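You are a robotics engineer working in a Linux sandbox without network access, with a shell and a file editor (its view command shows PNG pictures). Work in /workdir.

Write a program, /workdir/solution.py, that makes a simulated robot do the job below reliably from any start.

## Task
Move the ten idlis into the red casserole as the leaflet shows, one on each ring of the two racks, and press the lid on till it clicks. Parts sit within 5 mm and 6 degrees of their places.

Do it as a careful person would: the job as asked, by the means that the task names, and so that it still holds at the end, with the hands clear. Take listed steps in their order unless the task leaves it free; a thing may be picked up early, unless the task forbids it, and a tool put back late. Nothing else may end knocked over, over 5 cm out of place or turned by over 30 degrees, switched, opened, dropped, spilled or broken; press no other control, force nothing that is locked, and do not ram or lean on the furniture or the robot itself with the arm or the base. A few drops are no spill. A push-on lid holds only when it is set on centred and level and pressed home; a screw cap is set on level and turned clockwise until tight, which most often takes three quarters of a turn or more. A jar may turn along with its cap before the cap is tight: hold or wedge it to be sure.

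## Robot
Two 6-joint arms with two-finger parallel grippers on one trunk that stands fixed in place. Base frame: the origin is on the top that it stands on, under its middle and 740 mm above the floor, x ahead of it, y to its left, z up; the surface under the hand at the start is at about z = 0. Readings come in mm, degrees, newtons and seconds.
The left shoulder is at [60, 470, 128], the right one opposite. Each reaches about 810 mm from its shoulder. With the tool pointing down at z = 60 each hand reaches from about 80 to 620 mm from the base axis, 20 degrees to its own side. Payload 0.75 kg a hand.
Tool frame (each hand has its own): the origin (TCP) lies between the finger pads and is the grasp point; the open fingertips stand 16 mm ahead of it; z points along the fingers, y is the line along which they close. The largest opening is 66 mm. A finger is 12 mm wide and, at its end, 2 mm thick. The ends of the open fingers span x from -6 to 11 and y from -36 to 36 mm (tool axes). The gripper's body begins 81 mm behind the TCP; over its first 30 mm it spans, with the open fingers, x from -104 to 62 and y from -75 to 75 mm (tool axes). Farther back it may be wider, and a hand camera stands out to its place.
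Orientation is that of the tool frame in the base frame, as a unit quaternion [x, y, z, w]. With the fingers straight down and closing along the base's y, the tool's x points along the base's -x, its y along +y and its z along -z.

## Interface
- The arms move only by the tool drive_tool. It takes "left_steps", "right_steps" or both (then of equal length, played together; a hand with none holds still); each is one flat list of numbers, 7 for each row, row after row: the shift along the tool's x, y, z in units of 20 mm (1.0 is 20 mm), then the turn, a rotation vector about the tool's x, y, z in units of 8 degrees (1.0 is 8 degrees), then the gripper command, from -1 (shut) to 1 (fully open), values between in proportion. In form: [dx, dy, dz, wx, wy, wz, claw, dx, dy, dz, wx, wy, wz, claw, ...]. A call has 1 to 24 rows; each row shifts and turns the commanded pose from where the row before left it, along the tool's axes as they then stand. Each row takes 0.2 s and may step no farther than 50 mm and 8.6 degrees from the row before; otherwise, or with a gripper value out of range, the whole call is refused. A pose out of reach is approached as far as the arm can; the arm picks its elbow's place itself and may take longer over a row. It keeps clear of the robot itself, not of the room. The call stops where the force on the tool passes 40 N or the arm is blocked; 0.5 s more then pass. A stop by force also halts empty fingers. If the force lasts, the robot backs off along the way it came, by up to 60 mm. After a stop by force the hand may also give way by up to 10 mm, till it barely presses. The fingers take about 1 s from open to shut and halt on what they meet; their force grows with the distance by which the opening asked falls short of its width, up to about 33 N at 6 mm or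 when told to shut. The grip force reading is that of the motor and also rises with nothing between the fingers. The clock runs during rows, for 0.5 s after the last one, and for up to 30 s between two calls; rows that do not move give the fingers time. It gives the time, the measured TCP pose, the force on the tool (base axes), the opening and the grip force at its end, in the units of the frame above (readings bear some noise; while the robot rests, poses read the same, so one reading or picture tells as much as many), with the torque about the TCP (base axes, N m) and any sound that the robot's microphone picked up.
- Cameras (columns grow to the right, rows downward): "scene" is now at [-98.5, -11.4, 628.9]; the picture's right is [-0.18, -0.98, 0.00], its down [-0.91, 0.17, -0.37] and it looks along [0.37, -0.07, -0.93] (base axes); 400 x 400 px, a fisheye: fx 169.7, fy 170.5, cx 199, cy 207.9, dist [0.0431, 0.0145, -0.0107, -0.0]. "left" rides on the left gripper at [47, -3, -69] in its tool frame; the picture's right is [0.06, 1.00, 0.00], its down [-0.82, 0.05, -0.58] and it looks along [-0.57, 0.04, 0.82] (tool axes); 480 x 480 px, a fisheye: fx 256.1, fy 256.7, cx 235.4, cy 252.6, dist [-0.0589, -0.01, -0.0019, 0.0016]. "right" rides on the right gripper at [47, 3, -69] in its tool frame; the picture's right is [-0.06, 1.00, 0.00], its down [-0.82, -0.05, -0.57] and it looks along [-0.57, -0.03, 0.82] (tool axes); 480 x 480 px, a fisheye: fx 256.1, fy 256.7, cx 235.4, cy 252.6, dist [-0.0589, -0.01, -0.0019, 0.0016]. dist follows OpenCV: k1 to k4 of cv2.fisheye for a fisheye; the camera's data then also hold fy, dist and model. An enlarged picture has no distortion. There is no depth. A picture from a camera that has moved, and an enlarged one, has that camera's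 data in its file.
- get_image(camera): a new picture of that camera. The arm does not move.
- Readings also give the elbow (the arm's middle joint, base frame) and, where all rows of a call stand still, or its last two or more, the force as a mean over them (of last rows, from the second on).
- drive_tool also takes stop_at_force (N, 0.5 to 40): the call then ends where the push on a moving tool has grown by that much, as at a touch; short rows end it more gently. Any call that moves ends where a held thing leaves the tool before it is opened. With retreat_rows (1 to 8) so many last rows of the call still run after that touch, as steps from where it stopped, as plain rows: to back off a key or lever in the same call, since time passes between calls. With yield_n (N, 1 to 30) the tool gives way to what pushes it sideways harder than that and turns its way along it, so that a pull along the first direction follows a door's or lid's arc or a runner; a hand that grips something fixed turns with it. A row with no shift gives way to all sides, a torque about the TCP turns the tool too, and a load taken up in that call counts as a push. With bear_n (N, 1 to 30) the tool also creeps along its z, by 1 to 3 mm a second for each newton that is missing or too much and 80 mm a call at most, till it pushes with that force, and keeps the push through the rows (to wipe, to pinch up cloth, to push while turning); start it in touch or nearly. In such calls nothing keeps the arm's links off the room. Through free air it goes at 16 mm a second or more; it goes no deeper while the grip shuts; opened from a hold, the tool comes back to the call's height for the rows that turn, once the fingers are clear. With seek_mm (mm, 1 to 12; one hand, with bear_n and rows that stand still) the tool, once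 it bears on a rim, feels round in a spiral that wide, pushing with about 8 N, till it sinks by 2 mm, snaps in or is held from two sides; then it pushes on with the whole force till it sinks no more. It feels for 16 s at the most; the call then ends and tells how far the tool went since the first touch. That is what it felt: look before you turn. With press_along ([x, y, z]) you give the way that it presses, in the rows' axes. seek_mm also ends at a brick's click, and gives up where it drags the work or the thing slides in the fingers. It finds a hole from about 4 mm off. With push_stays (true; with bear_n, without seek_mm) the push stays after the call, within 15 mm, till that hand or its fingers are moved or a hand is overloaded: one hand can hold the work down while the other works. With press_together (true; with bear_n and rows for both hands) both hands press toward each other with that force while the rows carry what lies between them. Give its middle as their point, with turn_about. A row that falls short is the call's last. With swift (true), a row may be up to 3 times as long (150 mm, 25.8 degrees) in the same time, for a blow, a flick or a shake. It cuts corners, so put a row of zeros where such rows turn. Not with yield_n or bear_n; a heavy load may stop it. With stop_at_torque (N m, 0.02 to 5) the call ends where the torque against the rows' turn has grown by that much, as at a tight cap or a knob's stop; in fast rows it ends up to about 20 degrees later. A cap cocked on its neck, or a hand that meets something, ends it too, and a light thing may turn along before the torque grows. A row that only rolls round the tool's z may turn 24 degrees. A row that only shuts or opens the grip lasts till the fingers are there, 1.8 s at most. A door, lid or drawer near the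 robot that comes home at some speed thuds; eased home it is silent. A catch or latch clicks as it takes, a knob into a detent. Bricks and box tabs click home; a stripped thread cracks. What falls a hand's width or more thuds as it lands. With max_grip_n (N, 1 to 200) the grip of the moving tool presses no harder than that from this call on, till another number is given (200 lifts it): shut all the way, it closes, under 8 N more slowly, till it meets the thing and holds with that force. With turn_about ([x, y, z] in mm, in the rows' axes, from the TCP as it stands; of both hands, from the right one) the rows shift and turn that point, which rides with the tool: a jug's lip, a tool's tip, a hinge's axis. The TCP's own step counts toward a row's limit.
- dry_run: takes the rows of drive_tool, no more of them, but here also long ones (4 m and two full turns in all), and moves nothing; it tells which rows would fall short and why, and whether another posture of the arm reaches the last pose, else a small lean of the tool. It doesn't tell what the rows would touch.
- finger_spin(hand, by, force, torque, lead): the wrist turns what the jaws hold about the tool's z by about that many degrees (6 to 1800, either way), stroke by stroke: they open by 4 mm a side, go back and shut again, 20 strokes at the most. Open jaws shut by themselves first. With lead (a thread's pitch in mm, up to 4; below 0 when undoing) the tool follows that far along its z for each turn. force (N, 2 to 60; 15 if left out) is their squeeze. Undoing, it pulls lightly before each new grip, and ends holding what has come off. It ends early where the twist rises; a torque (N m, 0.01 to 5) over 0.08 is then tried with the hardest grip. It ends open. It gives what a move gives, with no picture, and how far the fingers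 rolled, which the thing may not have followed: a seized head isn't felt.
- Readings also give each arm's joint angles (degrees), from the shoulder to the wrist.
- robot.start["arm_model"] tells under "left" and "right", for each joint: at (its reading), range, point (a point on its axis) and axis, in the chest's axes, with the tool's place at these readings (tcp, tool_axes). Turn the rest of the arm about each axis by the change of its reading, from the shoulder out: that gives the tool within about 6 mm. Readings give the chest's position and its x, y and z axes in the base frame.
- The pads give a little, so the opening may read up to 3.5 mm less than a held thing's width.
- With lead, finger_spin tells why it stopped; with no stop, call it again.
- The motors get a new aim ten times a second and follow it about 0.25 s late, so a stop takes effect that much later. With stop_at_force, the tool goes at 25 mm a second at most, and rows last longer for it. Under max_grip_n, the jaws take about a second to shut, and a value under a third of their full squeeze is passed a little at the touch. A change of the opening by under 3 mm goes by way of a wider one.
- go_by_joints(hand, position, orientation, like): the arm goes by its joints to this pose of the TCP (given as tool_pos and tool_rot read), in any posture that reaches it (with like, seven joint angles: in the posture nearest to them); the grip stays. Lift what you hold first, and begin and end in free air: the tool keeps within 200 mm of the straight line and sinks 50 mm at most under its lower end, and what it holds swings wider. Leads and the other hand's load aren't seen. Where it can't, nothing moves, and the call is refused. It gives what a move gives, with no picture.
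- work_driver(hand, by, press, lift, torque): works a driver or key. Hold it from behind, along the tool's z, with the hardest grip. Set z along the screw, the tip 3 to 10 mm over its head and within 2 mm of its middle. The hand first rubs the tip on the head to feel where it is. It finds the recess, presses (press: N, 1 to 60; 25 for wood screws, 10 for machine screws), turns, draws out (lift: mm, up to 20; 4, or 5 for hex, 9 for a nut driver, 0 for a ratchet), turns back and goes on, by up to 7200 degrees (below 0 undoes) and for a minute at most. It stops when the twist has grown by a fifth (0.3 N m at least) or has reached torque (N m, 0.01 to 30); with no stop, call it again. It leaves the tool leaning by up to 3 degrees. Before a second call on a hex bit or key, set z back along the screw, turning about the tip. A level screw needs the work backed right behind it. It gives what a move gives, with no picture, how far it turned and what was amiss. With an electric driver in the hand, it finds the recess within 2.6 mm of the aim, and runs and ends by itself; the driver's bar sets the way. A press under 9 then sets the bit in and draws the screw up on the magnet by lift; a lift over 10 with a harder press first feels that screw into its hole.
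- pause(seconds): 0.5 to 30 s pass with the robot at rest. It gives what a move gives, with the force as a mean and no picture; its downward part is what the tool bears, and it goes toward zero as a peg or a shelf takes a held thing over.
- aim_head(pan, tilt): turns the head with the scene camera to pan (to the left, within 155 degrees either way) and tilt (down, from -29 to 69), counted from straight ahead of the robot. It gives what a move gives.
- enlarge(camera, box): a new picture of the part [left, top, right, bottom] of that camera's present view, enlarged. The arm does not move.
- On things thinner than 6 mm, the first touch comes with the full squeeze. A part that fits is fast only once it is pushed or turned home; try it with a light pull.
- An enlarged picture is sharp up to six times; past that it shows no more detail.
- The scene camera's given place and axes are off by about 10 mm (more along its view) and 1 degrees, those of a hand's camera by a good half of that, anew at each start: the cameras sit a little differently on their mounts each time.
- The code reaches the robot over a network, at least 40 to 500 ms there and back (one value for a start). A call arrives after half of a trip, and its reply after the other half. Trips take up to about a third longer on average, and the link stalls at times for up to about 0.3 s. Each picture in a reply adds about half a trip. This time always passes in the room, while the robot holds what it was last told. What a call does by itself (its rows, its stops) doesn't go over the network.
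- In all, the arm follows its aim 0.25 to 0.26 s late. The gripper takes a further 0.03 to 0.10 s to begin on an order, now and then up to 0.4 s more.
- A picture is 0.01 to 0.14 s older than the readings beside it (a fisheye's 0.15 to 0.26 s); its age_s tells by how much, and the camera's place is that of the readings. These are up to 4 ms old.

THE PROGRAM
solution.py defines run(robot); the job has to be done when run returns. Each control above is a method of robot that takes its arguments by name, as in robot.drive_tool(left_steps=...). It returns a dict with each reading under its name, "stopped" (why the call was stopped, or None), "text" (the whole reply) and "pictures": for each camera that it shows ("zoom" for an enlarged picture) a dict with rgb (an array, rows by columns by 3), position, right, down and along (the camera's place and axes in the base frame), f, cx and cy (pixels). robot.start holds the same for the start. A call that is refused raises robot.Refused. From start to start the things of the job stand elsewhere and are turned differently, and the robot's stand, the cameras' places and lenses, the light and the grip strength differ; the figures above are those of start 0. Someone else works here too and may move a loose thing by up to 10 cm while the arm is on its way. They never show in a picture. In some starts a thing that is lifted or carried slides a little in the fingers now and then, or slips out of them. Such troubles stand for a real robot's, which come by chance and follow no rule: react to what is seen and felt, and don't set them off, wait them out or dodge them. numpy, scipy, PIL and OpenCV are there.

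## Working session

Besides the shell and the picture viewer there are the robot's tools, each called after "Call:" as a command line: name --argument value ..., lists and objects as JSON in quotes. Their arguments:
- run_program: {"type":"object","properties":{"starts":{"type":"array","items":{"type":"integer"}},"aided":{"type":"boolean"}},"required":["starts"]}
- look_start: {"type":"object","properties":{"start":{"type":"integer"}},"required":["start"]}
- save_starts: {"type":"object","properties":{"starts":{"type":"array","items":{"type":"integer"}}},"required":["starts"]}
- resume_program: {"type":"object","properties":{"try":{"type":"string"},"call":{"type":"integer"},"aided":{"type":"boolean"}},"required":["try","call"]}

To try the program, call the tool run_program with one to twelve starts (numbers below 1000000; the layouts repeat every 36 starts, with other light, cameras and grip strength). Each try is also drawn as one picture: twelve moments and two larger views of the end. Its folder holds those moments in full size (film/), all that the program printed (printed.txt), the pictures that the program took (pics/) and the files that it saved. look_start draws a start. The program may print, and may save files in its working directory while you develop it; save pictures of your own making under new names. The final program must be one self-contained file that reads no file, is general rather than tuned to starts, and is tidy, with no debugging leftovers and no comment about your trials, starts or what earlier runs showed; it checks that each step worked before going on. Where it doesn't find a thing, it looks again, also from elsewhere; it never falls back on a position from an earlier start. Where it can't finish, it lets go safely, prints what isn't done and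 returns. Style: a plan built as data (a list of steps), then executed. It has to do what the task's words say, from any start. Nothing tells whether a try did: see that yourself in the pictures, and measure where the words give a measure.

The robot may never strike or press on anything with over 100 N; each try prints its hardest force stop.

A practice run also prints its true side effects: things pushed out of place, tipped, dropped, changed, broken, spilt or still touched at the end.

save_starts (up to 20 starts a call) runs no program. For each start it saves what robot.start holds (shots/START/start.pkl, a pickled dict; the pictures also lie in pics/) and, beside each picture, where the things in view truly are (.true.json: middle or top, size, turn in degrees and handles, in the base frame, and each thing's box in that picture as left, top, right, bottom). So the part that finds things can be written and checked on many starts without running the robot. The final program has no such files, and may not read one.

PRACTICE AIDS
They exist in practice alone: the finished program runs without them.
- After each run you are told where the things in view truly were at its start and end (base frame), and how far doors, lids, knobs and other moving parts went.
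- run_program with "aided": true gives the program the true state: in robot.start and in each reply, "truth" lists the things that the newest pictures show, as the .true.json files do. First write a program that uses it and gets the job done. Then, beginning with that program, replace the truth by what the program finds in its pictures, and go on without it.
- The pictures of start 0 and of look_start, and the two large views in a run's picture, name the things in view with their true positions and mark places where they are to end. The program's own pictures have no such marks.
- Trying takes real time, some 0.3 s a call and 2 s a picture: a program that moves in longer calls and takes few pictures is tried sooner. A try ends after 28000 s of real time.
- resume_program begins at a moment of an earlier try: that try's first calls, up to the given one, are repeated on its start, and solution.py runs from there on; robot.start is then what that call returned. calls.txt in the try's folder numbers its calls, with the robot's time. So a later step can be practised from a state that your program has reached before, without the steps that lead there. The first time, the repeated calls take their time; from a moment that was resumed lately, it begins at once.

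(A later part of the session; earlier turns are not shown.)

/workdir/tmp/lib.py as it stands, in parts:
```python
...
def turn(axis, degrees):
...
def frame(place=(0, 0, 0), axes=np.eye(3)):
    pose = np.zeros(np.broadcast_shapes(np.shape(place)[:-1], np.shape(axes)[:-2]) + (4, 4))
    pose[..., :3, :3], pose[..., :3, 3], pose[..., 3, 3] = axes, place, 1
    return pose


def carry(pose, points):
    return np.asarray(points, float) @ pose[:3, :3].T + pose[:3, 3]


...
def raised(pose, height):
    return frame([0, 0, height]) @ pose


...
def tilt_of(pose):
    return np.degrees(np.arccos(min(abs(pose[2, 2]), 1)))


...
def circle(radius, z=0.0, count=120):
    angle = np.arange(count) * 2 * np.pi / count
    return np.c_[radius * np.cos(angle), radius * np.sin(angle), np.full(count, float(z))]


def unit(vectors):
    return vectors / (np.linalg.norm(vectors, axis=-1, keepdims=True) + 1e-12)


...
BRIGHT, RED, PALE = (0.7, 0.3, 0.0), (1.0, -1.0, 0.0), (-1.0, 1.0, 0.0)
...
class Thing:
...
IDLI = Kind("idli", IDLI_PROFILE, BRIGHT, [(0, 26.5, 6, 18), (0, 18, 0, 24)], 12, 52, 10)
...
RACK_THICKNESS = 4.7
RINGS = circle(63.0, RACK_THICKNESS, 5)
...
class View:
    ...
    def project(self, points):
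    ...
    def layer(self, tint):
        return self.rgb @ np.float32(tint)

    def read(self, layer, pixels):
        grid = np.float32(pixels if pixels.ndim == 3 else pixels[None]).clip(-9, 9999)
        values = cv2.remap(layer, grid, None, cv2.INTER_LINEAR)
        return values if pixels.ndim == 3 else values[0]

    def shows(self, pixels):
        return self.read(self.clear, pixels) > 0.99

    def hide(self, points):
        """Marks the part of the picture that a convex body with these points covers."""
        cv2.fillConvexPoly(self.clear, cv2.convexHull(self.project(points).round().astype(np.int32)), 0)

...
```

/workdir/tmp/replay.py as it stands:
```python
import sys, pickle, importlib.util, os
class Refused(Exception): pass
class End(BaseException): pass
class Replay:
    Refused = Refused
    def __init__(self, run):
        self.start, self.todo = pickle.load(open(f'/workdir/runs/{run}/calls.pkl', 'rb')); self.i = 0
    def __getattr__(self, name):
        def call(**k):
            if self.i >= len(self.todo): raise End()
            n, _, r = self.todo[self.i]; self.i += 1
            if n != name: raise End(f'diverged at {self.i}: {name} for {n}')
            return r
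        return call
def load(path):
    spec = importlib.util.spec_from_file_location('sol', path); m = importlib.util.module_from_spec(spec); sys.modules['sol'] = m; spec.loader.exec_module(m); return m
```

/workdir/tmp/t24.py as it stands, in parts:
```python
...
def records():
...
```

View /workdir/tmp/a.png

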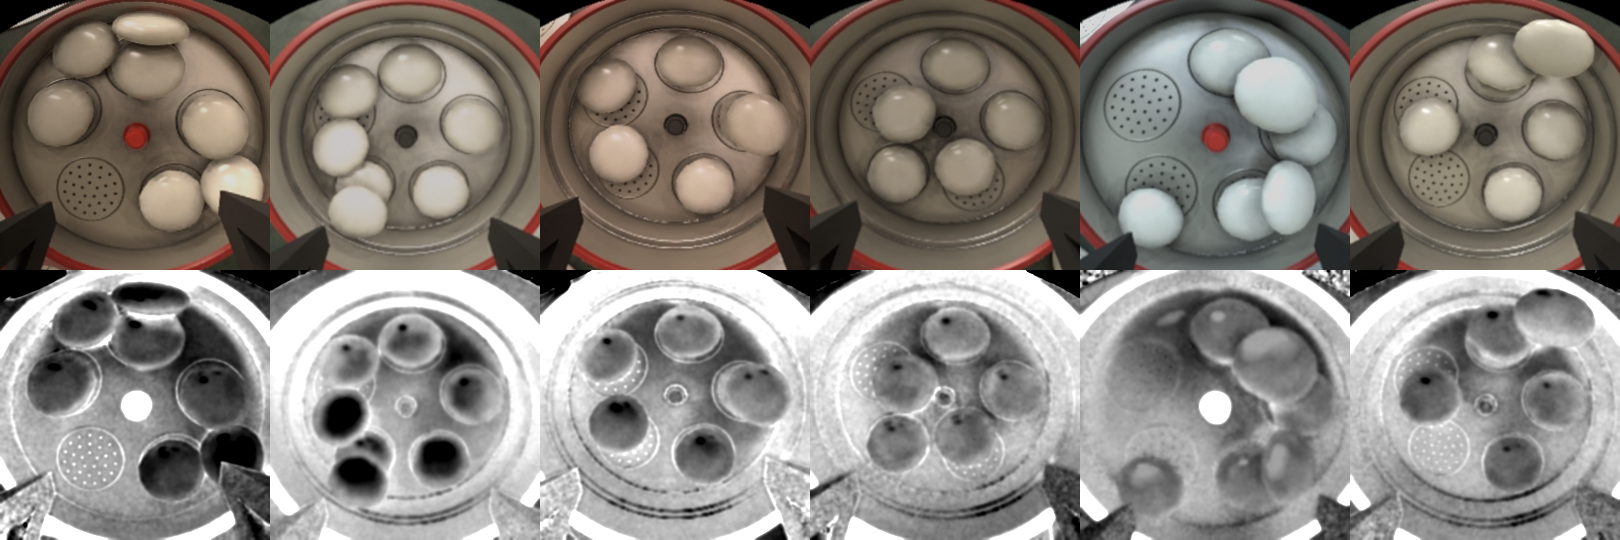

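```bash
cd /workdir/tmp && cat > stray.py <<'E'
IDLI_HALVES = np.array([26.8, 26.8, 12.2])
IDLI_LEANS = [turn("z", way) @ turn("x", tilt) for tilt, ways in ((0, [0]), (25, range(0, 360, 60)), (45, range(0, 360, 30)),
              (66, range(0, 360, 24)), (88, range(0, 180, 18))) for way in ways]
BALL = np.vstack([circle(np.cos(angle), np.sin(angle), 16) for angle in np.radians(range(-90, 91, 15))])


def layers(view, others, blur):
    grey = np.log(view.layer(BRIGHT) + 8)
    closed = cv2.morphologyEx(grey, cv2.MORPH_CLOSE, np.ones((5, 5)))
    dents = cv2.GaussianBlur(np.float32(closed - grey > DENT), (0, 0), 2.5)
    grey = cv2.GaussianBlur(closed if CL else grey, (0, 0), blur)
    slope = np.dstack([cv2.Sobel(grey, cv2.CV_32F, *order) for order in ((1, 0), (0, 1))]) / 8
    view = copy.deepcopy(view)
    for other in others:
        view.hide(carry(other.pose, BALL * (IDLI_HALVES + GROW)))
    return view, -slope * view.clear[..., None], dents


def outline_score(view, field, dents, poses, count):
    shape = poses[:, :3, :3] * IDLI_HALVES
    sight = unit(np.einsum("nij,ni->nj", poses[:, :3, :3], view.eye - poses[:, :3, 3]) / IDLI_HALVES)
    first = unit(np.cross(sight, [0.6, 0.8, 0]))
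    rim = circle(1, count=count)[:, :2] @ np.stack([first, np.cross(first, sight)], axis=1) @ shape.swapaxes(1, 2)
    pixels = view.project(poses[:, None, :3, 3] + rim)
    along = np.roll(pixels, -1, 1) - np.roll(pixels, 1, 1)
    found, length = view.read(field, pixels), np.linalg.norm(along, axis=2)
    fall = (found[..., 0] * along[..., 1] - found[..., 1] * along[..., 0]) / length
    size = np.linalg.norm(found, axis=2) + 1e-9
    agree = (fall / size)**PW * size / (size + KK) * np.where(fall > 0, 1, NEG)
    middle = pixels.mean(axis=1, keepdims=True)
    marred = view.read(dents, (middle + (pixels - middle) * np.resize([0.7, 0.35], count)[:, None])).mean(axis=1)
    return (agree * length).sum(axis=1) - LAM * marred * length.sum(axis=1), (length * view.shows(pixels)).sum(axis=1), length.sum(axis=1)


def seek_idli(views, face, others):
    step, scale = 3.5, np.arange(-126, 127, 3.5)
    x, y = np.meshgrid(scale, scale)
    ground = np.zeros_like(x)
    for other in others:
        points = carry(np.linalg.inv(face) @ other.pose, BALL * IDLI_HALVES)
        ground = np.fmax(ground, interpolate.griddata(points[points[:, 2] >= points[:, 2].mean()][:, :2], points[points[:, 2] >= points[:, 2].mean()][:, 2], (x, y)))
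    within = np.hypot(x, y) < 100
    def score(prepared, poses, count):
        total, shown, whole = np.sum([outline_score(*p, poses, count) for p in prepared], axis=0)
        return total / (MIX * shown + (1 - MIX) * whole)
    coarse, fine = ([layers(view, others, blur) for view in views] for blur in (SG0, SG))
    allp = []
    for axes in IDLI_LEANS:
        z = np.max([np.roll(ground, (-round(b / step), -round(a / step)), (0, 1)) - c for a, b, c in BALL * IDLI_HALVES @ axes.T if c < 0], axis=0)
        allp.append(face @ frame(np.c_[x[within], y[within], z[within]], axes))
    s = np.concatenate([score(coarse, p, 20) for p in allp]); allp = np.concatenate(allp)
    rng = np.random.default_rng(0); out = []
    for _ in range(TOP):
        pose = allp[s.argmax()]
        s[np.linalg.norm(allp[:, :3, 3] - pose[:3, 3], axis=1) < 9] = -9
        for width in (1, 1, 0.7, 0.5, 0.35, 0.25):
            change = rng.normal(size=(150, 6)) * [2, 2, 3, 10, 10, 10] * width; change[0] = 0
            tried = frame(pose[:3, 3] + change[:, :3], Rotation.from_rotvec(change[:, 3:], degrees=True).as_matrix() @ pose[:3, :3])
            f = score(fine if width < 1 else coarse, tried, 48); pose = tried[f.argmax()]
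        out.append((f.max(), pose))
    return sorted(out, key=lambda o: -o[0])
E
cat > t25.py <<'E'
from t24 import *
from scipy import interpolate
CL,SG0,SG,KK,GROW,MIX,PW,NEG,LAM,DENT,TOP=0,1.5,0.8,0.012,2,0.5,6,0.5,2,0.08,10
for a in sys.argv[2:]: exec(a)
exec(open('stray.py').read())
res=[];fp=[]
for name,things,rack,views,idlis in records():
    if name[-1] not in sys.argv[1]: continue
    face=raised(rack.pose,RACK_THICKNESS); t0=time.time()
    flat=[c for c,t in idlis if min(t,180-t)<5 and c[2]-face[2,3]<15 and np.hypot(*(carry(rack.pose,RINGS)-c)[:,:2].T).min()<5]
    strays=[(c,t) for c,t in idlis if not any(c is f for f in flat)]
    others=[Thing(IDLI,frame(c)) for c in flat]
    best=seek_idli(views,face,others); txt=''
    for c,t in strays:
        near=[(s,p) for s,p in best if np.linalg.norm(p[:3,3]-c)<12]
        txt+=f' | {near[0][0]:.2f} {(near[0][1][:3,3]-c).round()} {tilt_of(near[0][1]):.0f}/{min(t,180-t)}' if near else ' | -'
    false=[s for s,p in best if all(np.linalg.norm(p[:3,3]-c)>12 for c,t in strays)]
    if strays: print(name,f'F{max(false,default=0):.2f}',txt,flush=True)
    else: fp.append(round(float(max(false)),2))
print(fp,f'{time.time()-t0:.0f}s')
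E
(python t25.py 013 > o1.txt 2>&1 &); python t25.py 24 | sed 's/array//g'; sleep 60; sed 's/array//g' o1.txt
```

```text
37.2 F0.46  | 0.67 [-4. -4. -8.] 77/41
37.4 F0.48  | 0.62 [ 2. -1. -7.] 39/0 | 0.69 [ 0. -1.  0.] 60/50 | 0.70 [-1.  4. -4.] 18/31 | 0.72 [ 1.  0. -2.] 33/15
39.2 F0.46  | 0.62 [-2. -2. -0.] 24/7
39.4 F0.00  | 0.62 [-3. -1.  1.] 23/7 | 0.72 [-2. -1. -1.] 29/0 | 0.77 [-2. -1.  2.] 31/19
41.2 F0.43  | 0.79 [ 0. -1.  1.] 36/36
41.4 F0.36  | 0.70 [-0. -1. -3.] 90/86 | 0.67 [ 0. -1. -1.] 38/39 | 0.77 [-0. -1.  2.] 34/36
43.2 F0.51  | 0.84 [-1. -2. -2.] 26/0
43.4 F0.54  | 0.56 [-0. -6.  6.] 52/23 | 0.83 [ 0. -2. -3.] 11/0 | 0.81 [ 1. -0.  2.] 62/59
45.2 F0.46  | 0.71 [-1. -1. -3.] 31/15
45.4 F0.00  | 0.72 [-1. -0. -7.] 28/15 | 0.80 [-2. -1.  0.] 44/33 | 0.70 [ 1. -2. -6.] 22/0
53.2 F0.46  | 0.70 [-3. -2. -4.] 27/0
53.4 F0.00  | 0.54 [-1.  0. -2.] 57/0 | 0.71 [-3. -1. -1.] 26/0 | 0.86 [-1. -2.  1.] 9/0
65.2 F0.41  | 0.86 [-1. -0. -0.] 30/0
65.4 F0.00  | 0.80 [-0. -2. -8.] 23/0 | 0.58 [-1. -2. -9.] 44/24 | 0.83 [ 1. -1. -6.] 33/27
66.4 F0.00  | 0.73 [ 2. -0. -0.] 22/0 | 0.83 [-0. -3.  2.] 34/0
68.2 F0.47  | 0.75 [-1. -2. -4.] 44/0
68.4 F0.00  | 0.77 [ 3. -0.  0.] 24/0 | 0.85 [ 1. -1. -1.] 3/0 | 0.72 [1. 1. 1.] 33/17
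69.2 F0.57  | 0.68 [-1. -4. -9.] 29/0
69.4 F0.00  | 0.61 [ 1. -3. -0.] 42/0 | 0.75 [-1. -0.  1.] 37/0 | 0.59 [-0. -0. -2.] 79/82
70.2 F0.47  | 0.53 [-1.  0. -3.] 13/2
70.4 F0.45  | 0.54 [-1. -3. -2.] 31/1 | 0.63 [ 0. -1.  2.] 39/37 | 0.86 [-1. -2. -0.] 8/0
71.2 F0.47  | 0.61 [ 0.  2. -0.] 52/0
71.4 F0.63  | 0.71 [-6. -3. -5.] 61/43 | - | 0.73 [-1. -0. -2.] 37/0
[0.46] 5s
37.3 F0.46  | 0.73 [-2.  4. -6.] 16/31 | 0.67 [-3. -3. -4.] 63/41
39.3 F0.00  | 0.62 [-2. -2.  2.] 24/7 | 0.70 [-1. -1. -4.] 31/0
41.3 F0.57  | 0.65 [-1. -2. -2.] 47/39 | 0.79 [-0. -1.  1.] 34/36
43.3 F0.53  | 0.55 [ 0. -5.  4.] 55/23 | 0.82 [-1. -3. -0.] 31/0
45.3 F0.58  | 0.71 [-1. -0. -6.] 30/15 | 0.78 [-0. -1. -4.] 16/0
53.3 F0.42  | 0.73 [-0. -1. -6.] 25/0 | 0.86 [-1. -1.  2.] 7/0
65.3 F0.71  | 0.81 [  1.  -1. -11.] 24/0 | 0.82 [ 1. -1. -5.] 31/27
66.3 F0.51  | 0.75 [ 2. -1. -2.] 9/0
68.3 F0.48  | 0.73 [ 1. -1. -2.] 17/0 | 0.86 [-1. -2. -0.] 4/0
69.3 F0.00  | 0.66 [ 0. -4. -6.] 30/0 | 0.75 [-2. -0.  4.] 36/0
70.3 F0.45  | 0.53 [-1. -0. -0.] 7/1 | 0.63 [ 0. -1.  2.] 37/37
71.3 F0.46  | 0.67 [-7. -0. -5.] 58/43 | 0.36 [8. 1. 3.] 64/0
[0.49, 0.47, 0.42, 0.51, 0.44, 0.45, 0.54, 0.53, 0.54, 0.54, 0.52, 0.54, 0.5, 0.52, 0.45, 0.48, 0.47, 0.57, 0.44, 0.45, 0.52, 0.49, 0.46, 0.45] 5s
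```

```bash
cd /workdir/tmp && cat > stray.py <<'E'
# ---------------------------------------------------------------- an idli that has fallen into the casserole

IDLI_HALVES = np.array([26.8, 26.8, 12.2])
IDLI_SKIN = IDLI_HALVES * np.vstack([circle(np.cos(angle), np.sin(angle), 12) for angle in np.radians(range(-90, 91, 22))])
LEANS = np.vstack([circle(tilt, count=count) for tilt, count in ((0, 1), (25, 6), (45, 12), (66, 15), (88, 20))])[:, :2]


def come_to_rest(guesses, face, others):
    """For each guess (x, y and two of lean), the pose of the middle of an idli that rests on a face or on other idlis."""
    axes = Rotation.from_rotvec(np.c_[guesses[:, 2:], np.zeros(len(guesses))], degrees=True).as_matrix()
    x, y, z = np.moveaxis(np.float32(axes @ IDLI_SKIN.T), 1, 0)
    ground = np.zeros_like(z)
    for other in others:
        middle = carry(np.linalg.inv(face) @ other.pose, IDLI.grasp_point)
        within = 1 - ((x + guesses[:, :1] - middle[0])**2 + (y + guesses[:, 1:2] - middle[1])**2) / IDLI_HALVES[0]**2
        ground = np.maximum(ground, (within > 0) * (middle[2] + IDLI_HALVES[2] * np.sqrt(abs(within))))
    return face @ frame(np.c_[guesses[:, :2], (ground - z).max(axis=1)], axes)


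def edges_and_holes(view, blur):
    """For each pixel, the way in which the picture darkens, and how thick small dark spots lie there."""
    grey = np.log(view.layer(IDLI.tint) + 8)
    spots = np.float32(cv2.morphologyEx(grey, cv2.MORPH_BLACKHAT, np.ones((5, 5))) > 0.08)
    falls = [-ndimage.gaussian_filter(grey, blur, order) for order in ((0, 1), (1, 0))]
    return np.dstack([*falls, cv2.GaussianBlur(spots, (0, 0), 2.5)]) * view.clear[..., None]


def evidence(view, layers, poses, count):
    """How much of an idli's outline a picture bears out at each pose, and how much it could, in pixels."""
    axes, middles = poses[:, :3, :3], poses[:, None, :3, 3]
    sight = unit(((view.eye - middles) @ axes)[:, 0] / IDLI_HALVES)
    first = unit(np.cross(sight, [0.6, 0.8, 0]))
    rim = circle(1, count=count)[:, :2] @ np.stack([first, np.cross(first, sight)], axis=1) * IDLI_HALVES
    pixels = view.project(middles + rim @ axes.swapaxes(1, 2))
    along, middle = np.roll(pixels, -1, 1) - np.roll(pixels, 1, 1), pixels.mean(axis=1, keepdims=True)
    length, fall = np.linalg.norm(along, axis=2), view.read(layers, pixels)[..., :2]
    steep, facing = np.linalg.norm(fall, axis=2), (unit(fall) * unit(along)[..., ::-1]) @ [1, -1]
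    edge = facing**6 * steep / (steep + 0.012) * np.where(facing > 0, 1, 0.5)
    holes = view.read(layers, middle + (pixels - middle) * np.resize([0.7, 0.35], count)[:, None])[..., 2]
    return (length * (edge - 2 * holes)).sum(axis=1), (length * (1 + view.shows(pixels)) / 2).sum(axis=1)


def seek_fallen(views, face, others):
    """The pose of one more idli that lies or leans anyhow on a rack's face, from views from several sides; or None."""
    for view, other in itertools.product(views, others):
        view.hide(carry(other.pose, IDLI_SKIN * 1.08 + IDLI.grasp_point))
    coarse, fine = ([(view, edges_and_holes(view, blur)) for view in views] for blur in (1.5, 0.8))

    def merit(guesses, pictures, count):
        poses = come_to_rest(guesses, face, others)
        found, possible = np.sum([evidence(*picture, poses, count) for picture in pictures], axis=0)
        return found / possible - PRIOR * np.hypot(*guesses[:, 2:].T).clip(0, 30)

    places = np.array([place for place in itertools.product(np.arange(-98, 99, 3.5), repeat=2) if np.hypot(*place) < 99])
    guesses = np.array([np.c_[places, np.tile(lean, (len(places), 1))] for lean in LEANS])
    merits = np.concatenate([merit(leaning, coarse, 20) for leaning in guesses])
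    guesses, steps, found = guesses.reshape(-1, 4), np.array(list(itertools.product((0, -1, 1), repeat=4))), []
    for _ in range(10):
        guess = guesses[merits.argmax()]
        merits[np.linalg.norm((guesses - guess) / [9, 9, 60, 60], axis=1) < 1] = -np.inf
        for size in (1, 1, 1, 0.6, 0.6, 0.3, 0.3):
            tried = guess + size * steps * [1.6, 1.6, 12, 12]
            guess = tried[merit(tried, coarse if size == 1 else fine, 48).argmax()]
        found.append((merit(guess[None], fine, 48)[0], come_to_rest(guess[None], face, others)[0]))
    return sorted(found, key=lambda entry: -entry[0])
E
sed -i 's/^CL,SG0.*/PRIOR=0.002/; s/seek_idli/seek_fallen/; s/Thing(IDLI,frame(c))/Thing(IDLI,frame(c-[0,0,12]))/' t25.py
(python t25.py 013 > o1.txt 2>&1 &); python t25.py 24 | sed 's/array//g'; while pgrep -f t25.py >/dev/null; do sleep 3; done; tail -1 o1.txt
```

```text
37.2 F0.36  | 0.59 [-1.  0.  4.] 66/41
37.4 F0.56  | 0.48 [3. 3. 9.] 47/0 | 0.65 [ 0. -0. -1.] 48/50 | 0.68 [-2.  4. -6.] 4/31 | 0.65 [ 1. -1.  0.] 23/15
39.2 F0.38  | 0.58 [-4. -2.  0.] 10/7
39.4 F0.55  | 0.59 [-4. -2.  1.] 8/7 | 0.60 [-3. -1.  4.] 26/0 | 0.71 [-2. -1.  2.] 27/19
41.2 F0.41  | 0.72 [ 1. -0. -1.] 33/36
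41.4 F0.48  | 0.64 [-1. -0. -1.] 90/86 | 0.61 [ 0.  0. -1.] 38/39 | 0.71 [ 1. -1.  1.] 37/36
43.2 F0.48  | 0.79 [-0. -2.  0.] 6/0
43.4 F0.64  | 0.48 [ 0. -1.  1.] 43/23 | 0.78 [-0. -2.  1.] 8/0 | 0.74 [ 1. -0.  1.] 59/59
45.2 F0.55  | 0.63 [-1. -2.  0.] 22/15
45.4 F0.55  | 0.63 [-1. -2.  0.] 22/15 | 0.74 [-3. -1.  1.] 43/33 | 0.62 [-1. -2.  4.] 30/0
53.2 F0.56  | 0.64 [-2.  0.  3.] 22/0
53.4 F0.56  | 0.51 [ 8. -3.  1.] 9/0 | 0.65 [-2.  0.  3.] 23/0 | 0.85 [-1. -2.  1.] 1/0
65.2 F0.00  | 0.86 [0. 0. 0.] 0/0
65.4 F0.00  | 0.72 [0. 0. 0.] 1/0 | 0.47 [0. 0. 2.] 35/24 | 0.74 [-1. -2.  2.] 32/27
66.4 F0.00  | 0.73 [ 1. -1.  0.] 0/0 | 0.80 [ 0. -2.  1.] 11/0
68.2 F0.55  | 0.72 [-1. -1.  1.] 6/0
68.4 F0.62  | 0.71 [ 1. -0.  1.] 5/0 | 0.86 [ 1. -1.  0.] 0/0 | 0.67 [-0.  1.  1.] 25/17
69.2 F0.52  | 0.58 [ 2. -0.  4.] 26/0
69.4 F0.48  | 0.53 [ 2. -1.  9.] 44/0 | 0.70 [ 1. -0.  0.] 1/0 | 0.53 [ 0. -0. -0.] 80/82
70.2 F0.36  | 0.52 [-1. -1. -0.] 0/2
70.4 F0.59  | 0.52 [-1. -0. -1.] 0/1 | 0.58 [ 1. -0.  2.] 33/37 | 0.85 [-1. -2.  1.] 6/0
71.2 F0.35  | 0.54 [3. 2. 2.] 12/0
71.4 F0.37  | - | - | 0.66 [0. 0. 1.] 0/0
[0.36] 6s
[0.35, 0.38, 0.26, 0.33, 0.33, 0.34, 0.45, 0.5, 0.47, 0.45, 0.48, 0.51, 0.42, 0.42, 0.29, 0.37, 0.38, 0.41, 0.4, 0.36, 0.36, 0.35, 0.33, 0.35] 8s
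```

```bash
cd /workdir; wc -l src/*.py; cat build.sh; cat tmp/main.py; cat tmp/stray.py
```

```text
   69 src/calib.py
  155 src/geo.py
  182 src/hand.py
  437 src/job.py
   52 src/kinds.py
  116 src/plan.py
  153 src/sight.py
  253 src/view.py
  260 src/world.py
 1677 total
#!/bin/sh
cd /workdir && cat src/geo.py src/kinds.py src/view.py src/hand.py src/sight.py src/calib.py src/world.py src/plan.py src/job.py > tmp/core.py && cat tmp/core.py tmp/dbg.py > tmp/lib.py && cat tmp/lib.py "$1" > solution.py
_run = run
def run(robot):
    robot = Spy(robot)
    try:
        _run(robot)
    except Exception:
        import traceback; print(traceback.format_exc()[-900:])
    print(NOW(robot), len(robot.calls), 'calls')
    DUMP(robot)
# ---------------------------------------------------------------- an idli that has fallen into the casserole

IDLI_HALVES = np.array([26.8, 26.8, 12.2])
IDLI_SKIN = IDLI_HALVES * np.vstack([circle(np.cos(angle), np.sin(angle), 12) for angle in np.radians(range(-90, 91, 22))])
LEANS = np.vstack([circle(tilt, count=count) for tilt, count in ((0, 1), (25, 6), (45, 12), (66, 15), (88, 20))])[:, :2]


def come_to_rest(guesses, face, others):
    """For each guess (x, y and two of lean), the pose of the middle of an idli that rests on a face or on other idlis."""
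    axes = Rotation.from_rotvec(np.c_[guesses[:, 2:], np.zeros(len(guesses))], degrees=True).as_matrix()
    x, y, z = np.moveaxis(np.float32(axes @ IDLI_SKIN.T), 1, 0)
    ground = np.zeros_like(z)
    for other in others:
        middle = carry(np.linalg.inv(face) @ other.pose, IDLI.grasp_point)
        within = 1 - ((x + guesses[:, :1] - middle[0])**2 + (y + guesses[:, 1:2] - middle[1])**2) / IDLI_HALVES[0]**2
        ground = np.maximum(ground, (within > 0) * (middle[2] + IDLI_HALVES[2] * np.sqrt(abs(within))))
    return face @ frame(np.c_[guesses[:, :2], (ground - z).max(axis=1)], axes)


def edges_and_holes(view, blur):
    """For each pixel, the way in which the picture darkens, and how thick small dark spots lie there."""
    grey = np.log(view.layer(IDLI.tint) + 8)
    spots = np.float32(cv2.morphologyEx(grey, cv2.MORPH_BLACKHAT, np.ones((5, 5))) > 0.08)
    falls = [-ndimage.gaussian_filter(grey, blur, order) for order in ((0, 1), (1, 0))]
    return np.dstack([*falls, cv2.GaussianBlur(spots, (0, 0), 2.5)]) * view.clear[..., None]


def evidence(view, layers, poses, count):
    """How much of an idli's outline a picture bears out at each pose, and how much it could, in pixels."""
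    axes, middles = poses[:, :3, :3], poses[:, None, :3, 3]
    sight = unit(((view.eye - middles) @ axes)[:, 0] / IDLI_HALVES)
    first = unit(np.cross(sight, [0.6, 0.8, 0]))
    rim = circle(1, count=count)[:, :2] @ np.stack([first, np.cross(first, sight)], axis=1) * IDLI_HALVES
    pixels = view.project(middles + rim @ axes.swapaxes(1, 2))
    along, middle = np.roll(pixels, -1, 1) - np.roll(pixels, 1, 1), pixels.mean(axis=1, keepdims=True)
    length, fall = np.linalg.norm(along, axis=2), view.read(layers, pixels)[..., :2]
    steep, facing = np.linalg.norm(fall, axis=2), (unit(fall) * unit(along)[..., ::-1]) @ [1, -1]
    edge = facing**6 * steep / (steep + 0.012) * np.where(facing > 0, 1, 0.5)
    holes = view.read(layers, middle + (pixels - middle) * np.resize([0.7, 0.35], count)[:, None])[..., 2]
    return (length * (edge - 2 * holes)).sum(axis=1), (length * (1 + view.shows(pixels)) / 2).sum(axis=1)


def seek_fallen(views, face, others):
    """The pose of one more idli that lies or leans anyhow on a rack's face, from views from several sides; or None."""
    for view, other in itertools.product(views, others):
        view.hide(carry(other.pose, IDLI_SKIN * 1.08 + IDLI.grasp_point))
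    coarse, fine = ([(view, edges_and_holes(view, blur)) for view in views] for blur in (1.5, 0.8))

    def merit(guesses, pictures, count):
        poses = come_to_rest(guesses, face, others)
        found, possible = np.sum([evidence(*picture, poses, count) for picture in pictures], axis=0)
        return found / possible - PRIOR * np.hypot(*guesses[:, 2:].T).clip(0, 30)

    places = np.array([place for place in itertools.product(np.arange(-98, 99, 3.5), repeat=2) if np.hypot(*place) < 99])
    guesses = np.array([np.c_[places, np.tile(lean, (len(places), 1))] for lean in LEANS])
    merits = np.concatenate([merit(leaning, coarse, 20) for leaning in guesses])
    guesses, steps, found = guesses.reshape(-1, 4), np.array(list(itertools.product((0, -1, 1), repeat=4))), []
    for _ in range(10):
        guess = guesses[merits.argmax()]
        merits[np.linalg.norm((guesses - guess) / [9, 9, 60, 60], axis=1) < 1] = -np.inf
        for size in (1, 1, 1, 0.6, 0.6, 0.3, 0.3):
            tried = guess + size * steps * [1.6, 1.6, 12, 12]
            guess = tried[merit(tried, coarse if size == 1 else fine, 48).argmax()]
        found.append((merit(guess[None], fine, 48)[0], come_to_rest(guess[None], face, others)[0]))
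    return sorted(found, key=lambda entry: -entry[0])
```

```bash
cd /workdir; cat src/job.py
```

```text
# ---------------------------------------------------------------- the work

PAD = np.array([4.0, 0.0, 8.0])  # where a thing's grasp point lies in the tool frame
KNOB_TOP = np.array([0.0, 0.0, 54.0])
YAWS = np.arange(-170.0, 171.0, 10.0)


class Approach(NamedTuple):
    """How a hand may come at a thing: its leans (the best first), the height it looks from and the room it needs."""
    pitches: tuple
    hover: float = 60.0
    least_gap: float = 1.5


BY_KNOB = Approach((10, 5, 17, 24, 30))
STEEP = Approach((15, 20, 10))  # leaves an idli in the fingers as the casserole needs it
LEANING = Approach((15, 24, 6, 32, 39, 45))
CRAMPED = Approach((15, *range(-15, 56, 5)), 42.0, -2.0)

# For each kind: the height above its place at which it arrives, then the (height, tolerance) of each halt below that.
DESCENTS = {IDLI: (100, [(27, 1.5), (6, 1.0)]),
            SMALL_RACK: (125, [(86, 2.0), (48, 1.0), (28, 1.2), (8, 1.2)]),
            LARGE_RACK: (90, [(50, 1.0), (28, 1.2), (8, 1.2)]),
            LID: (65, [(15, 1.0)])}


def tool_at(point, axes, point_in_tool):
    return frame(point - axes @ point_in_tool, axes)


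class Job:
    def __init__(self, robot):
        self.robot, self.world = robot, World(robot)
        self.left, self.right = self.world.hands
        self.setbacks = []  # where taking hold has failed: the thing's pose and the tool's

    # ---- getting about

    def park(self, hand):
        if apart(hand.pose, hand.rest) > 40 or hand.pose[2, 3] < hand.rest[2, 3] - 40:
            hand.move(*route(self.world, hand, hand.rest))
        if not hand.in_step:
            hand.start_afresh(hand.rest)

    def travel(self, hand, target):
        """Goes to a pose with the other hand out of the way, and makes sure of the casserole before coming down."""
        self.park(self.left if hand is self.right else self.right)
        waypoints = route(self.world, hand, target)
        hand.move(*waypoints)
        near = any(apart(target, pot.pose) < 320 for pot in self.world.every(CASSEROLE))
        if near and (hand.held or target[2, 3] < 150) and self.world.casserole_moved():
            raise Trouble("the casserole has been moved")
        if waypoints[-1][2, 3] > target[2, 3]:
            hand.move(target)

    def vantage(self, hand, pose, distance, turned=0.0, least_gap=15):
        """A tool pose from which the hand camera looks down on a place, or None."""
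        yaw, pitch = np.meshgrid(np.arange(-150.0, 151, 15), np.arange(0.0, 46, 9))
        poses = tool_at(pose[:3, 3], tool_axes(bearing(hand.side, pose[:3, 3]) + yaw, pitch), [15, 0, distance])
        return best_pose(self.world, hand, poses, abs(yaw - turned) / 60 + pitch / 20, least_gap=least_gap)

    def view_of(self, pose, distance):
        """A hand's view of a place, or None if neither hand gets there."""
        for hand in (self.right, self.left):
            vantage = self.vantage(hand, pose, distance)
            if vantage is not None:
                self.travel(hand, vantage)
                return hand.look()
        return None

    # ---- getting to know the table and the robot's own errors

    def overview(self):
        for hand in self.world.hands:
            self.park(hand)
        return self.world.head.look()

    def prepare(self):
        world = self.world
        for hand in world.hands:
            hand.errors = np.zeros_like(hand.errors)
            hand.start_afresh(hand.rest)
        world.head.errors, world.things = np.zeros_like(world.head.errors), []
        world.head.aim()
        world.survey(world.head.look())
        idlis = [thing for thing in world.every(IDLI) if self.vantage(self.left, thing.pose, 150, 0, 35) is not None]
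        spread = sorted(idlis, key=lambda thing: apart(thing.pose, self.left.rest))[:1]
        while len(spread) < min(4, len(idlis)):
            spread.append(max(idlis, key=lambda thing: min(apart(thing.pose, other.pose) for other in spread)))
        looks = [(self.left, thing, 150, turned) for thing, turned in zip(spread, (0, 60, 0, -60))]
        looks += [(self.left, thing, 110, -90) for thing in spread[:1]]
        looks += [(self.right, thing, distance, turned) for kind, distance, turned in (
            (LID, 200, 0), (LARGE_RACK, 150, 0), (SMALL_RACK, 130, -75), (SMALL_RACK, 170, 60), (CASSEROLE, 230, 0))
            for thing in world.every(kind)]
        views = []
        for hand, thing, distance, turned in looks:
            vantage = self.vantage(hand, thing.pose, distance, turned, 35)
            if vantage is not None:
                self.travel(hand, vantage)
                views.append(hand.look())
        world.calibrate(self.overview(), views)

    def inspect(self):
        view = self.view_of(self.find(CASSEROLE).pose, 195)
        if view is None:
            raise Trouble("the casserole is out of reach")
        self.world.look_into(view)

    def search(self):
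        """Looks over the table from one place after another, and yields before and after each look."""
        world = self.world
        yield
        world.survey(self.overview())
        yield
        for hand in world.hands:
            aside = self.vantage(hand, frame([260, 0.3 * SHOULDER[hand.side][1], 0]), 230)
            if aside is not None:
                self.travel(hand, aside)
                world.survey(world.head.look())
                yield
        places = [frame(pot.pose[:3, 3] + 170 * turn("z", way)[:, 0])
                  for pot in world.every(CASSEROLE) for way in (0, -55, 55, -110, 110, 180)]
        places += [frame([x, y, 0]) for y in np.linspace(world.high[1], world.low[1], 7)
                   for x in np.linspace(world.low[0], world.high[0], 3)]
        for place in places:
            view = self.view_of(place, 190)
            for kind, total in COUNTS.items():
                if view and (kind is IDLI or len(world.every(kind)) < total):
                    world.take_in(view, kind, place, 180)
            yield

    def find(self, kind):
        for _ in self.search():
            if self.world.every(kind):
                break
        return self.world.the(kind)

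    # ---- taking hold

    def setbacks_at(self, thing):
        return [tool for place, tool in self.setbacks if apart(thing.pose, place) < 25]

    def choose_grasp(self, hand, thing, approach, like=None):
        """The best tool pose for taking a thing, or None. After a setback there, another turn is preferred."""
        yaw, pitch, lift = np.meshgrid(YAWS, approach.pitches, (0, 2.5, 5) if thing.kind is IDLI else (0,))
        axes = tool_axes(bearing(hand.side, thing.pose[:3, 3]) + yaw, pitch)
        if tilt_of(thing.pose) > (14 if thing.kind is IDLI else 4):
            axes = thing.pose[:3, :3] @ turn("z", -heading_of(thing.pose)) @ axes
        poses = tool_at(carry(thing.pose, thing.kind.grasp_point) + lift[..., None] * [0, 0, 1], axes, PAD)
        costs = abs(yaw) / 200 + abs(pitch - approach.pitches[0]) / 20 + lift / 4
        for tool in self.setbacks_at(thing):
            costs = costs + 2 * np.exp(-np.square(axes - tool[:3, :3]).sum(axis=(-1, -2)))
        if like is not None:
            costs = costs + 1.5 * (abs(axes - like[:3, :3]).max(axis=(-1, -2)) > 0.06)
        return best_pose(self.world, hand, poses, costs, np.linspace(0, approach.hover, 4), thing, approach.least_gap)

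    def reach_for(self, hand, thing, approach):
        """Brings the open hand just above a thing, following it if it is moved, and gives the pose for the grasp."""
        grasp = self.choose_grasp(hand, thing, approach)
        for _ in range(4):
            if grasp is None:
                self.world.things.remove(thing)  # to be sought anew
                raise Trouble(f"the {hand.side} hand has no room to take the {thing.name}")
            self.travel(hand, raised(grasp, approach.hover))
            self.world.locate(hand.look(), thing)
            aimed, grasp = grasp, self.choose_grasp(hand, thing, approach, like=grasp)
            if grasp is not None and (abs(change_between(aimed, grasp)) < [12, 12, 12, 4, 4, 4]).all():
                hand.settle(raised(grasp, 26), 2.5)
                view = hand.look()
                pose = follow(view, thing.kind, thing.pose, SEATED * [1, 1, 0.5, 1, 1, 1])
                if pose is not None and apart(pose, thing.pose) < 4:
                    shift = frame((slid(view, thing.kind, pose, thing.pose[2, 3]) - thing.pose)[:3, 3])
                    thing.pose = shift @ thing.pose
                    return shift @ grasp
        raise Trouble(f"the {thing.name} does not stay where it is seen")

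    def pick(self, hand, thing, approach):
        try:
            hand.lower(self.reach_for(hand, thing, approach), [(7, 1.5)])
            hand.set_opening(0, max_grip_n=thing.kind.grip_force)
            LOG("grasp", thing.name, hand.side, hand.width, tilt_of(hand.pose))
            if not hand.grips(thing.kind):
                hand.set_opening(FULL_OPENING)
                raise Trouble(f"the {hand.side} hand does not get hold of the {thing.name}")
        except Trouble:
            self.setbacks.append((thing.pose, hand.pose))
            raise
        self.world.things.remove(thing)
        hand.held, hand.hold = thing, np.linalg.inv(hand.pose) @ thing.pose
        hand.move(raised(hand.pose, 35), step=12)
        self.check_hold(hand)

    def check_hold(self, hand):
        """Measures how the thing lies in the fingers; gives the view that it used."""
        view, kind = hand.look(), hand.held.kind
        if not hand.grips(kind):
            raise Trouble(f"the {kind.name} has slipped out of the {hand.side} hand")
        slack = np.array([5, 5, 5, 5, 5, 5] if kind in RACKS else [5, 5, 5, 1, 1, 1])
        before = view.tool @ hand.hold
        pose = follow(view, kind, before, slack)
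        if pose is not None:
            rise = (pose - before)[2, 3]
            if kind is IDLI and abs(rise) < 3.5:  # this much may be due to the idli's own size
                pose = slid(view, kind, pose, before[2, 3] + 0.45 * rise)
            hand.hold = np.linalg.inv(view.tool) @ pose
        LOG("hold", hand.width, carry(hand.hold, kind.grasp_point), OFF(self.robot, kind, view.tool @ hand.hold))
        return view

    # ---- setting down

    def choose_release(self, hand, place, hover):
        """The best tool pose that sets the held thing upright on a place, or None."""
        kind = hand.held.kind
        yaw, tipped = np.meshgrid(np.arange(0.0, 360, 72 if kind in RACKS else 6),
                                  (-20, -10, -5, 0, 5, 10) if kind is IDLI else (0,))
        axes = turn("z", yaw) @ hand.hold[:3, :3].T @ turn("y", -tipped)
        headings = np.degrees(np.arctan2(-axes[..., 0, 1], axes[..., 1, 1]))
        costs = abs(wrap(headings - bearing(hand.side, place[:3, 3]))) / 200 + abs(tipped) / 5
        poses = tool_at(carry(place, kind.grasp_point), axes, carry(hand.hold, kind.grasp_point))
        return best_pose(self.world, hand, poses, costs, (0, 20, 40, hover))

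    def let_go(self, hand, height):
        """Opens the fingers and draws them straight up; gives the thing that they held."""
        thing, release = hand.held, hand.pose
        thing.pose, hand.held = release @ hand.hold, None
        self.world.things.append(thing)
        hand.set_opening(FULL_OPENING)
        LOG("   opened", (hand.pose - release)[:3, 3])
        hand.move(raised(release, 24), raised(release, height), step=15)
        return thing

    def free_spots(self, hand):
        """Clear places on the table for the held thing that the right hand reaches too, the best first."""
        (near, right), (far, left) = self.world.low, self.world.high
        x, y = np.mgrid[near:far:15, right:left:15].reshape(2, -1)
        spots = frame(np.c_[x, y, np.zeros_like(x)])
        room = gaps(self.world, spots, np.array([[0, 0, 1.0]]))[:, 1:].min(axis=1) - hand.held.kind.radius
        reach = np.max([np.hypot(x - SHOULDER[side][0], y - SHOULDER[side][1]) for side in (hand.side, "right")], axis=0)
        merit = np.where((room > 8) & (reach < 620), np.minimum(room, 65) - abs(reach - 380) / 10, -np.inf)
        while np.isfinite(merit.max()):
            best = merit.argmax()
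            yield spots[best]
            merit[np.hypot(x - x[best], y - y[best]) < 40] = -np.inf

    def set_aside(self, hand):
        """Puts the held thing down on the table."""
        for spot in self.free_spots(hand):
            release = self.choose_release(hand, raised(spot, 2.5), 40)
            if release is not None and self.choose_grasp(self.right, Thing(hand.held.kind, spot), STEEP) is not None:
                self.travel(hand, raised(release, 40))
                hand.lower(release, [(10, 3.0)])
                thing = self.let_go(hand, 50)
                thing.pose = level(thing.pose, 0)
                return
        raise Trouble(f"there is no room on the table for the {hand.held.name}")

    def carry_to(self, hand, place):
        """Brings the held thing above a place in the casserole; gives the view from there."""
        hover, _ = DESCENTS[hand.held.kind]
        release = self.choose_release(hand, place, hover)
        if release is None:
            raise Trouble(f"the {hand.side} hand has no room to put the {hand.held.name} in")
        self.travel(hand, raised(release, hover))
        return self.check_hold(hand)

    def put_in(self, hand, place):
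        """Lowers the held thing from above onto a place in the casserole and leaves it there."""
        kind, axes = hand.held.kind, hand.pose[:3, :3]
        if kind is not IDLI:
            yaw = heading_of(hand.pose @ hand.hold)
            axes = turn("z", yaw - (wrap(yaw, 72) if kind in RACKS else 0)) @ hand.hold[:3, :3].T
        hover, stages = DESCENTS[kind]
        hand.lower(tool_at(carry(raised(place, 1.5), kind.grasp_point), axes, carry(hand.hold, kind.grasp_point)), stages)
        return self.let_go(hand, hover)

    # ---- the plan's steps

    def seat(self, kind):
        """Sets a rack or the lid into its place in the casserole."""
        world, hand = self.world, self.right
        if world.inside(self.find(kind)):
            self.pick(hand, world.the(kind), BY_KNOB)
            self.set_aside(hand)
        self.inspect()
        if not all(world.bears(rack.kind, len(RINGS)) for rack in world.racks_inside()):
            raise Trouble("an idli is not on its ring")
        self.pick(hand, self.find(kind), BY_KNOB)
        self.carry_to(hand, world.seat(kind))
        thing = self.put_in(hand, world.seat(kind))
        world.locate(hand.look(), thing)
        LOG("SEATED", kind.name, change_between(world.seat(kind), thing.pose), world.is_seated(kind))

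    def empty_rings(self, rack, leave_out=None):
        others = [idli for idli in self.world.load_of(rack) if idli is not leave_out]
        rings = {number: frame(ring) for number, ring in enumerate(carry(rack.pose, RINGS))}
        return {number: ring for number, ring in rings.items() if all(apart(ring, idli.pose) > 55 for idli in others)}

    def next_idli(self, rack):
        """The idli to be put in next, with the hand and the approach that can take it."""
        world = self.world
        for _ in self.search():
            strays = [idli for idli in world.load_of(rack) if world.off_ring(idli, rack) >= ON_RING]
            idlis = strays or [idli for idli in world.outside(IDLI) if len(self.setbacks_at(idli)) < 6]
            idlis.sort(key=lambda idli: (len(self.setbacks_at(idli)), apart(idli.pose, frame([150, -50, 0]))))
            for ways in ([(self.right, STEEP), (self.left, LEANING), (self.right, LEANING)],
                         [(self.left, CRAMPED), (self.right, CRAMPED)]):
                for idli, (hand, approach) in itertools.product(idlis, ways):
                    if self.choose_grasp(hand, idli, approach) is not None:
                        return idli, hand, approach
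        raise Trouble("no idli is to be seen within reach")

    def lay_idli(self, kind, _count):
        """Puts one more idli on a ring of this rack."""
        world, hand, rack = self.world, self.right, self.world.the(kind)
        idli, bringer, approach = self.next_idli(rack)
        if approach is not STEEP:
            self.pick(bringer, idli, approach)
            self.set_aside(bringer)
        self.pick(hand, idli, STEEP)
        rings = self.empty_rings(rack)
        order = sorted(rings, key=lambda number: apart(rings[number], hand.pose))
        order = [number for number in order if self.choose_release(hand, rings[number], DESCENTS[IDLI][0]) is not None]
        if not order:
            raise Trouble(f"no ring of the {rack.name} is free and within reach")
        if order[0] not in world.follow_rack(self.carry_to(hand, rings[order[0]]), rack):
            raise Trouble(f"the ring of the {rack.name} is not to be seen where it was")
        self.put_in(hand, frame(carry(rack.pose, RINGS[order[0]])))
        world.locate(hand.look(), idli)
        LOG("LAID", world.off_ring(idli, rack), OFF(self.robot, IDLI, idli.pose), OFF(self.robot, rack.kind, rack.pose))

    def press_lid(self):
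        """Presses on the lid's knob with the shut fingertips."""
        world, hand, lid = self.world, self.right, self.world.the(LID)
        yaw, pitch = np.meshgrid(YAWS, (0, 7, 14, 21))
        poses = tool_at(carry(lid.pose, KNOB_TOP), tool_axes(heading_of(hand.pose) + yaw, pitch), FINGERTIPS[:3, 3])
        top = best_pose(world, hand, poses, abs(yaw) / 100 + pitch / 20, (0, 60), leave_out=lid)
        if top is None:
            raise Trouble("the lid's knob is out of reach")
        self.travel(hand, raised(top, 50))
        world.locate(hand.look(), lid)
        if not world.is_seated(LID):
            raise Trouble("the lid is not centred on the casserole")
        hand.set_opening(0)
        hand.lower(tool_at(carry(lid.pose, KNOB_TOP + [0, 0, 3]), top[:3, :3], FINGERTIPS[:3, 3]), [(10, 1.5)])
        for force in (26, 30):
            if not world.has_clicked():
                hand.press(force)
        hand.back_off(45)
        hand.set_opening(FULL_OPENING)
        if not world.has_clicked():
            self.pick(hand, lid, BY_KNOB)
            self.set_aside(hand)
            raise Trouble("the lid did not click")

    # ---- after a mishap, and at the end

    def clear_hands(self):
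        """Brings both hands to rest, open; what they still hold goes onto the table."""
        world, reply = self.world, self.robot.pause(seconds=1.5)
        for hand in world.hands:
            hand.note(reply)
            if hand.held and not hand.grips(hand.held.kind):
                hand.held = None
        for hand in world.hands:
            self.park(hand)
            if not hand.held and hand.opening < FULL_OPENING:
                hand.set_opening(FULL_OPENING)
        for hand in world.hands:
            if hand.held:
                world.survey(world.head.look())
                self.set_aside(hand)
                self.park(hand)

    def recover(self):
        self.clear_hands()
        if self.world.calibrated:
            self.world.survey(self.overview())
            self.inspect()


# ---------------------------------------------------------------- the plan

class Step(NamedTuple):
    title: str
    action: Callable   # a method of Job
    goal: Callable     # a method of World that tells whether the step is done
    details: tuple = ()


def tier(kind, where):
    return [Step(f"set the {kind.name} {where}", Job.seat, World.is_seated, (kind,)),
            *[Step(f"lay idli {count} of 5 on the {kind.name}", Job.lay_idli, World.bears, (kind, count))
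              for count in range(1, 6)]]


PLAN = [
    Step("find the things and calibrate the arms", Job.prepare, World.is_calibrated),
    *tier(SMALL_RACK, "on the casserole's floor"),
    *tier(LARGE_RACK, "on the casserole's ledge"),
    Step("set the lid on", Job.seat, World.is_seated, (LID,)),
    Step("press the lid till it clicks", Job.press_lid, World.has_clicked),
]
ATTEMPTS = 20  # for each step, counting the recoveries in between


def undone(world):
    return [step for step in PLAN if not step.goal(world, *step.details)]


def run(robot):
    """Always works on the first step whose goal is not met, so that whatever has come undone is done again."""
    job, attempts, upset = Job(robot), Counter(), False
    LOG(START(job))
    while undone(job.world) and attempts[undone(job.world)[0]] < ATTEMPTS:
        step = undone(job.world)[0]
        attempts[step] += 1
        try:
            if upset:
                job.recover()
            else:
                LOG("STEP", step.title, NOW(robot))
                step.action(job, *step.details)
            upset = False
        except (Trouble, robot.Refused) as trouble:
            print(f"While trying to {step.title}: {trouble}")
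            LOG("TROUBLE", trouble)
            upset = True
    for _ in range(3):
        try:
            job.clear_hands()
            break
        except (Trouble, robot.Refused) as trouble:
            print(f"While clearing the hands: {trouble}")
    for step in undone(job.world):
        print(f"Not done: {step.title}")
```

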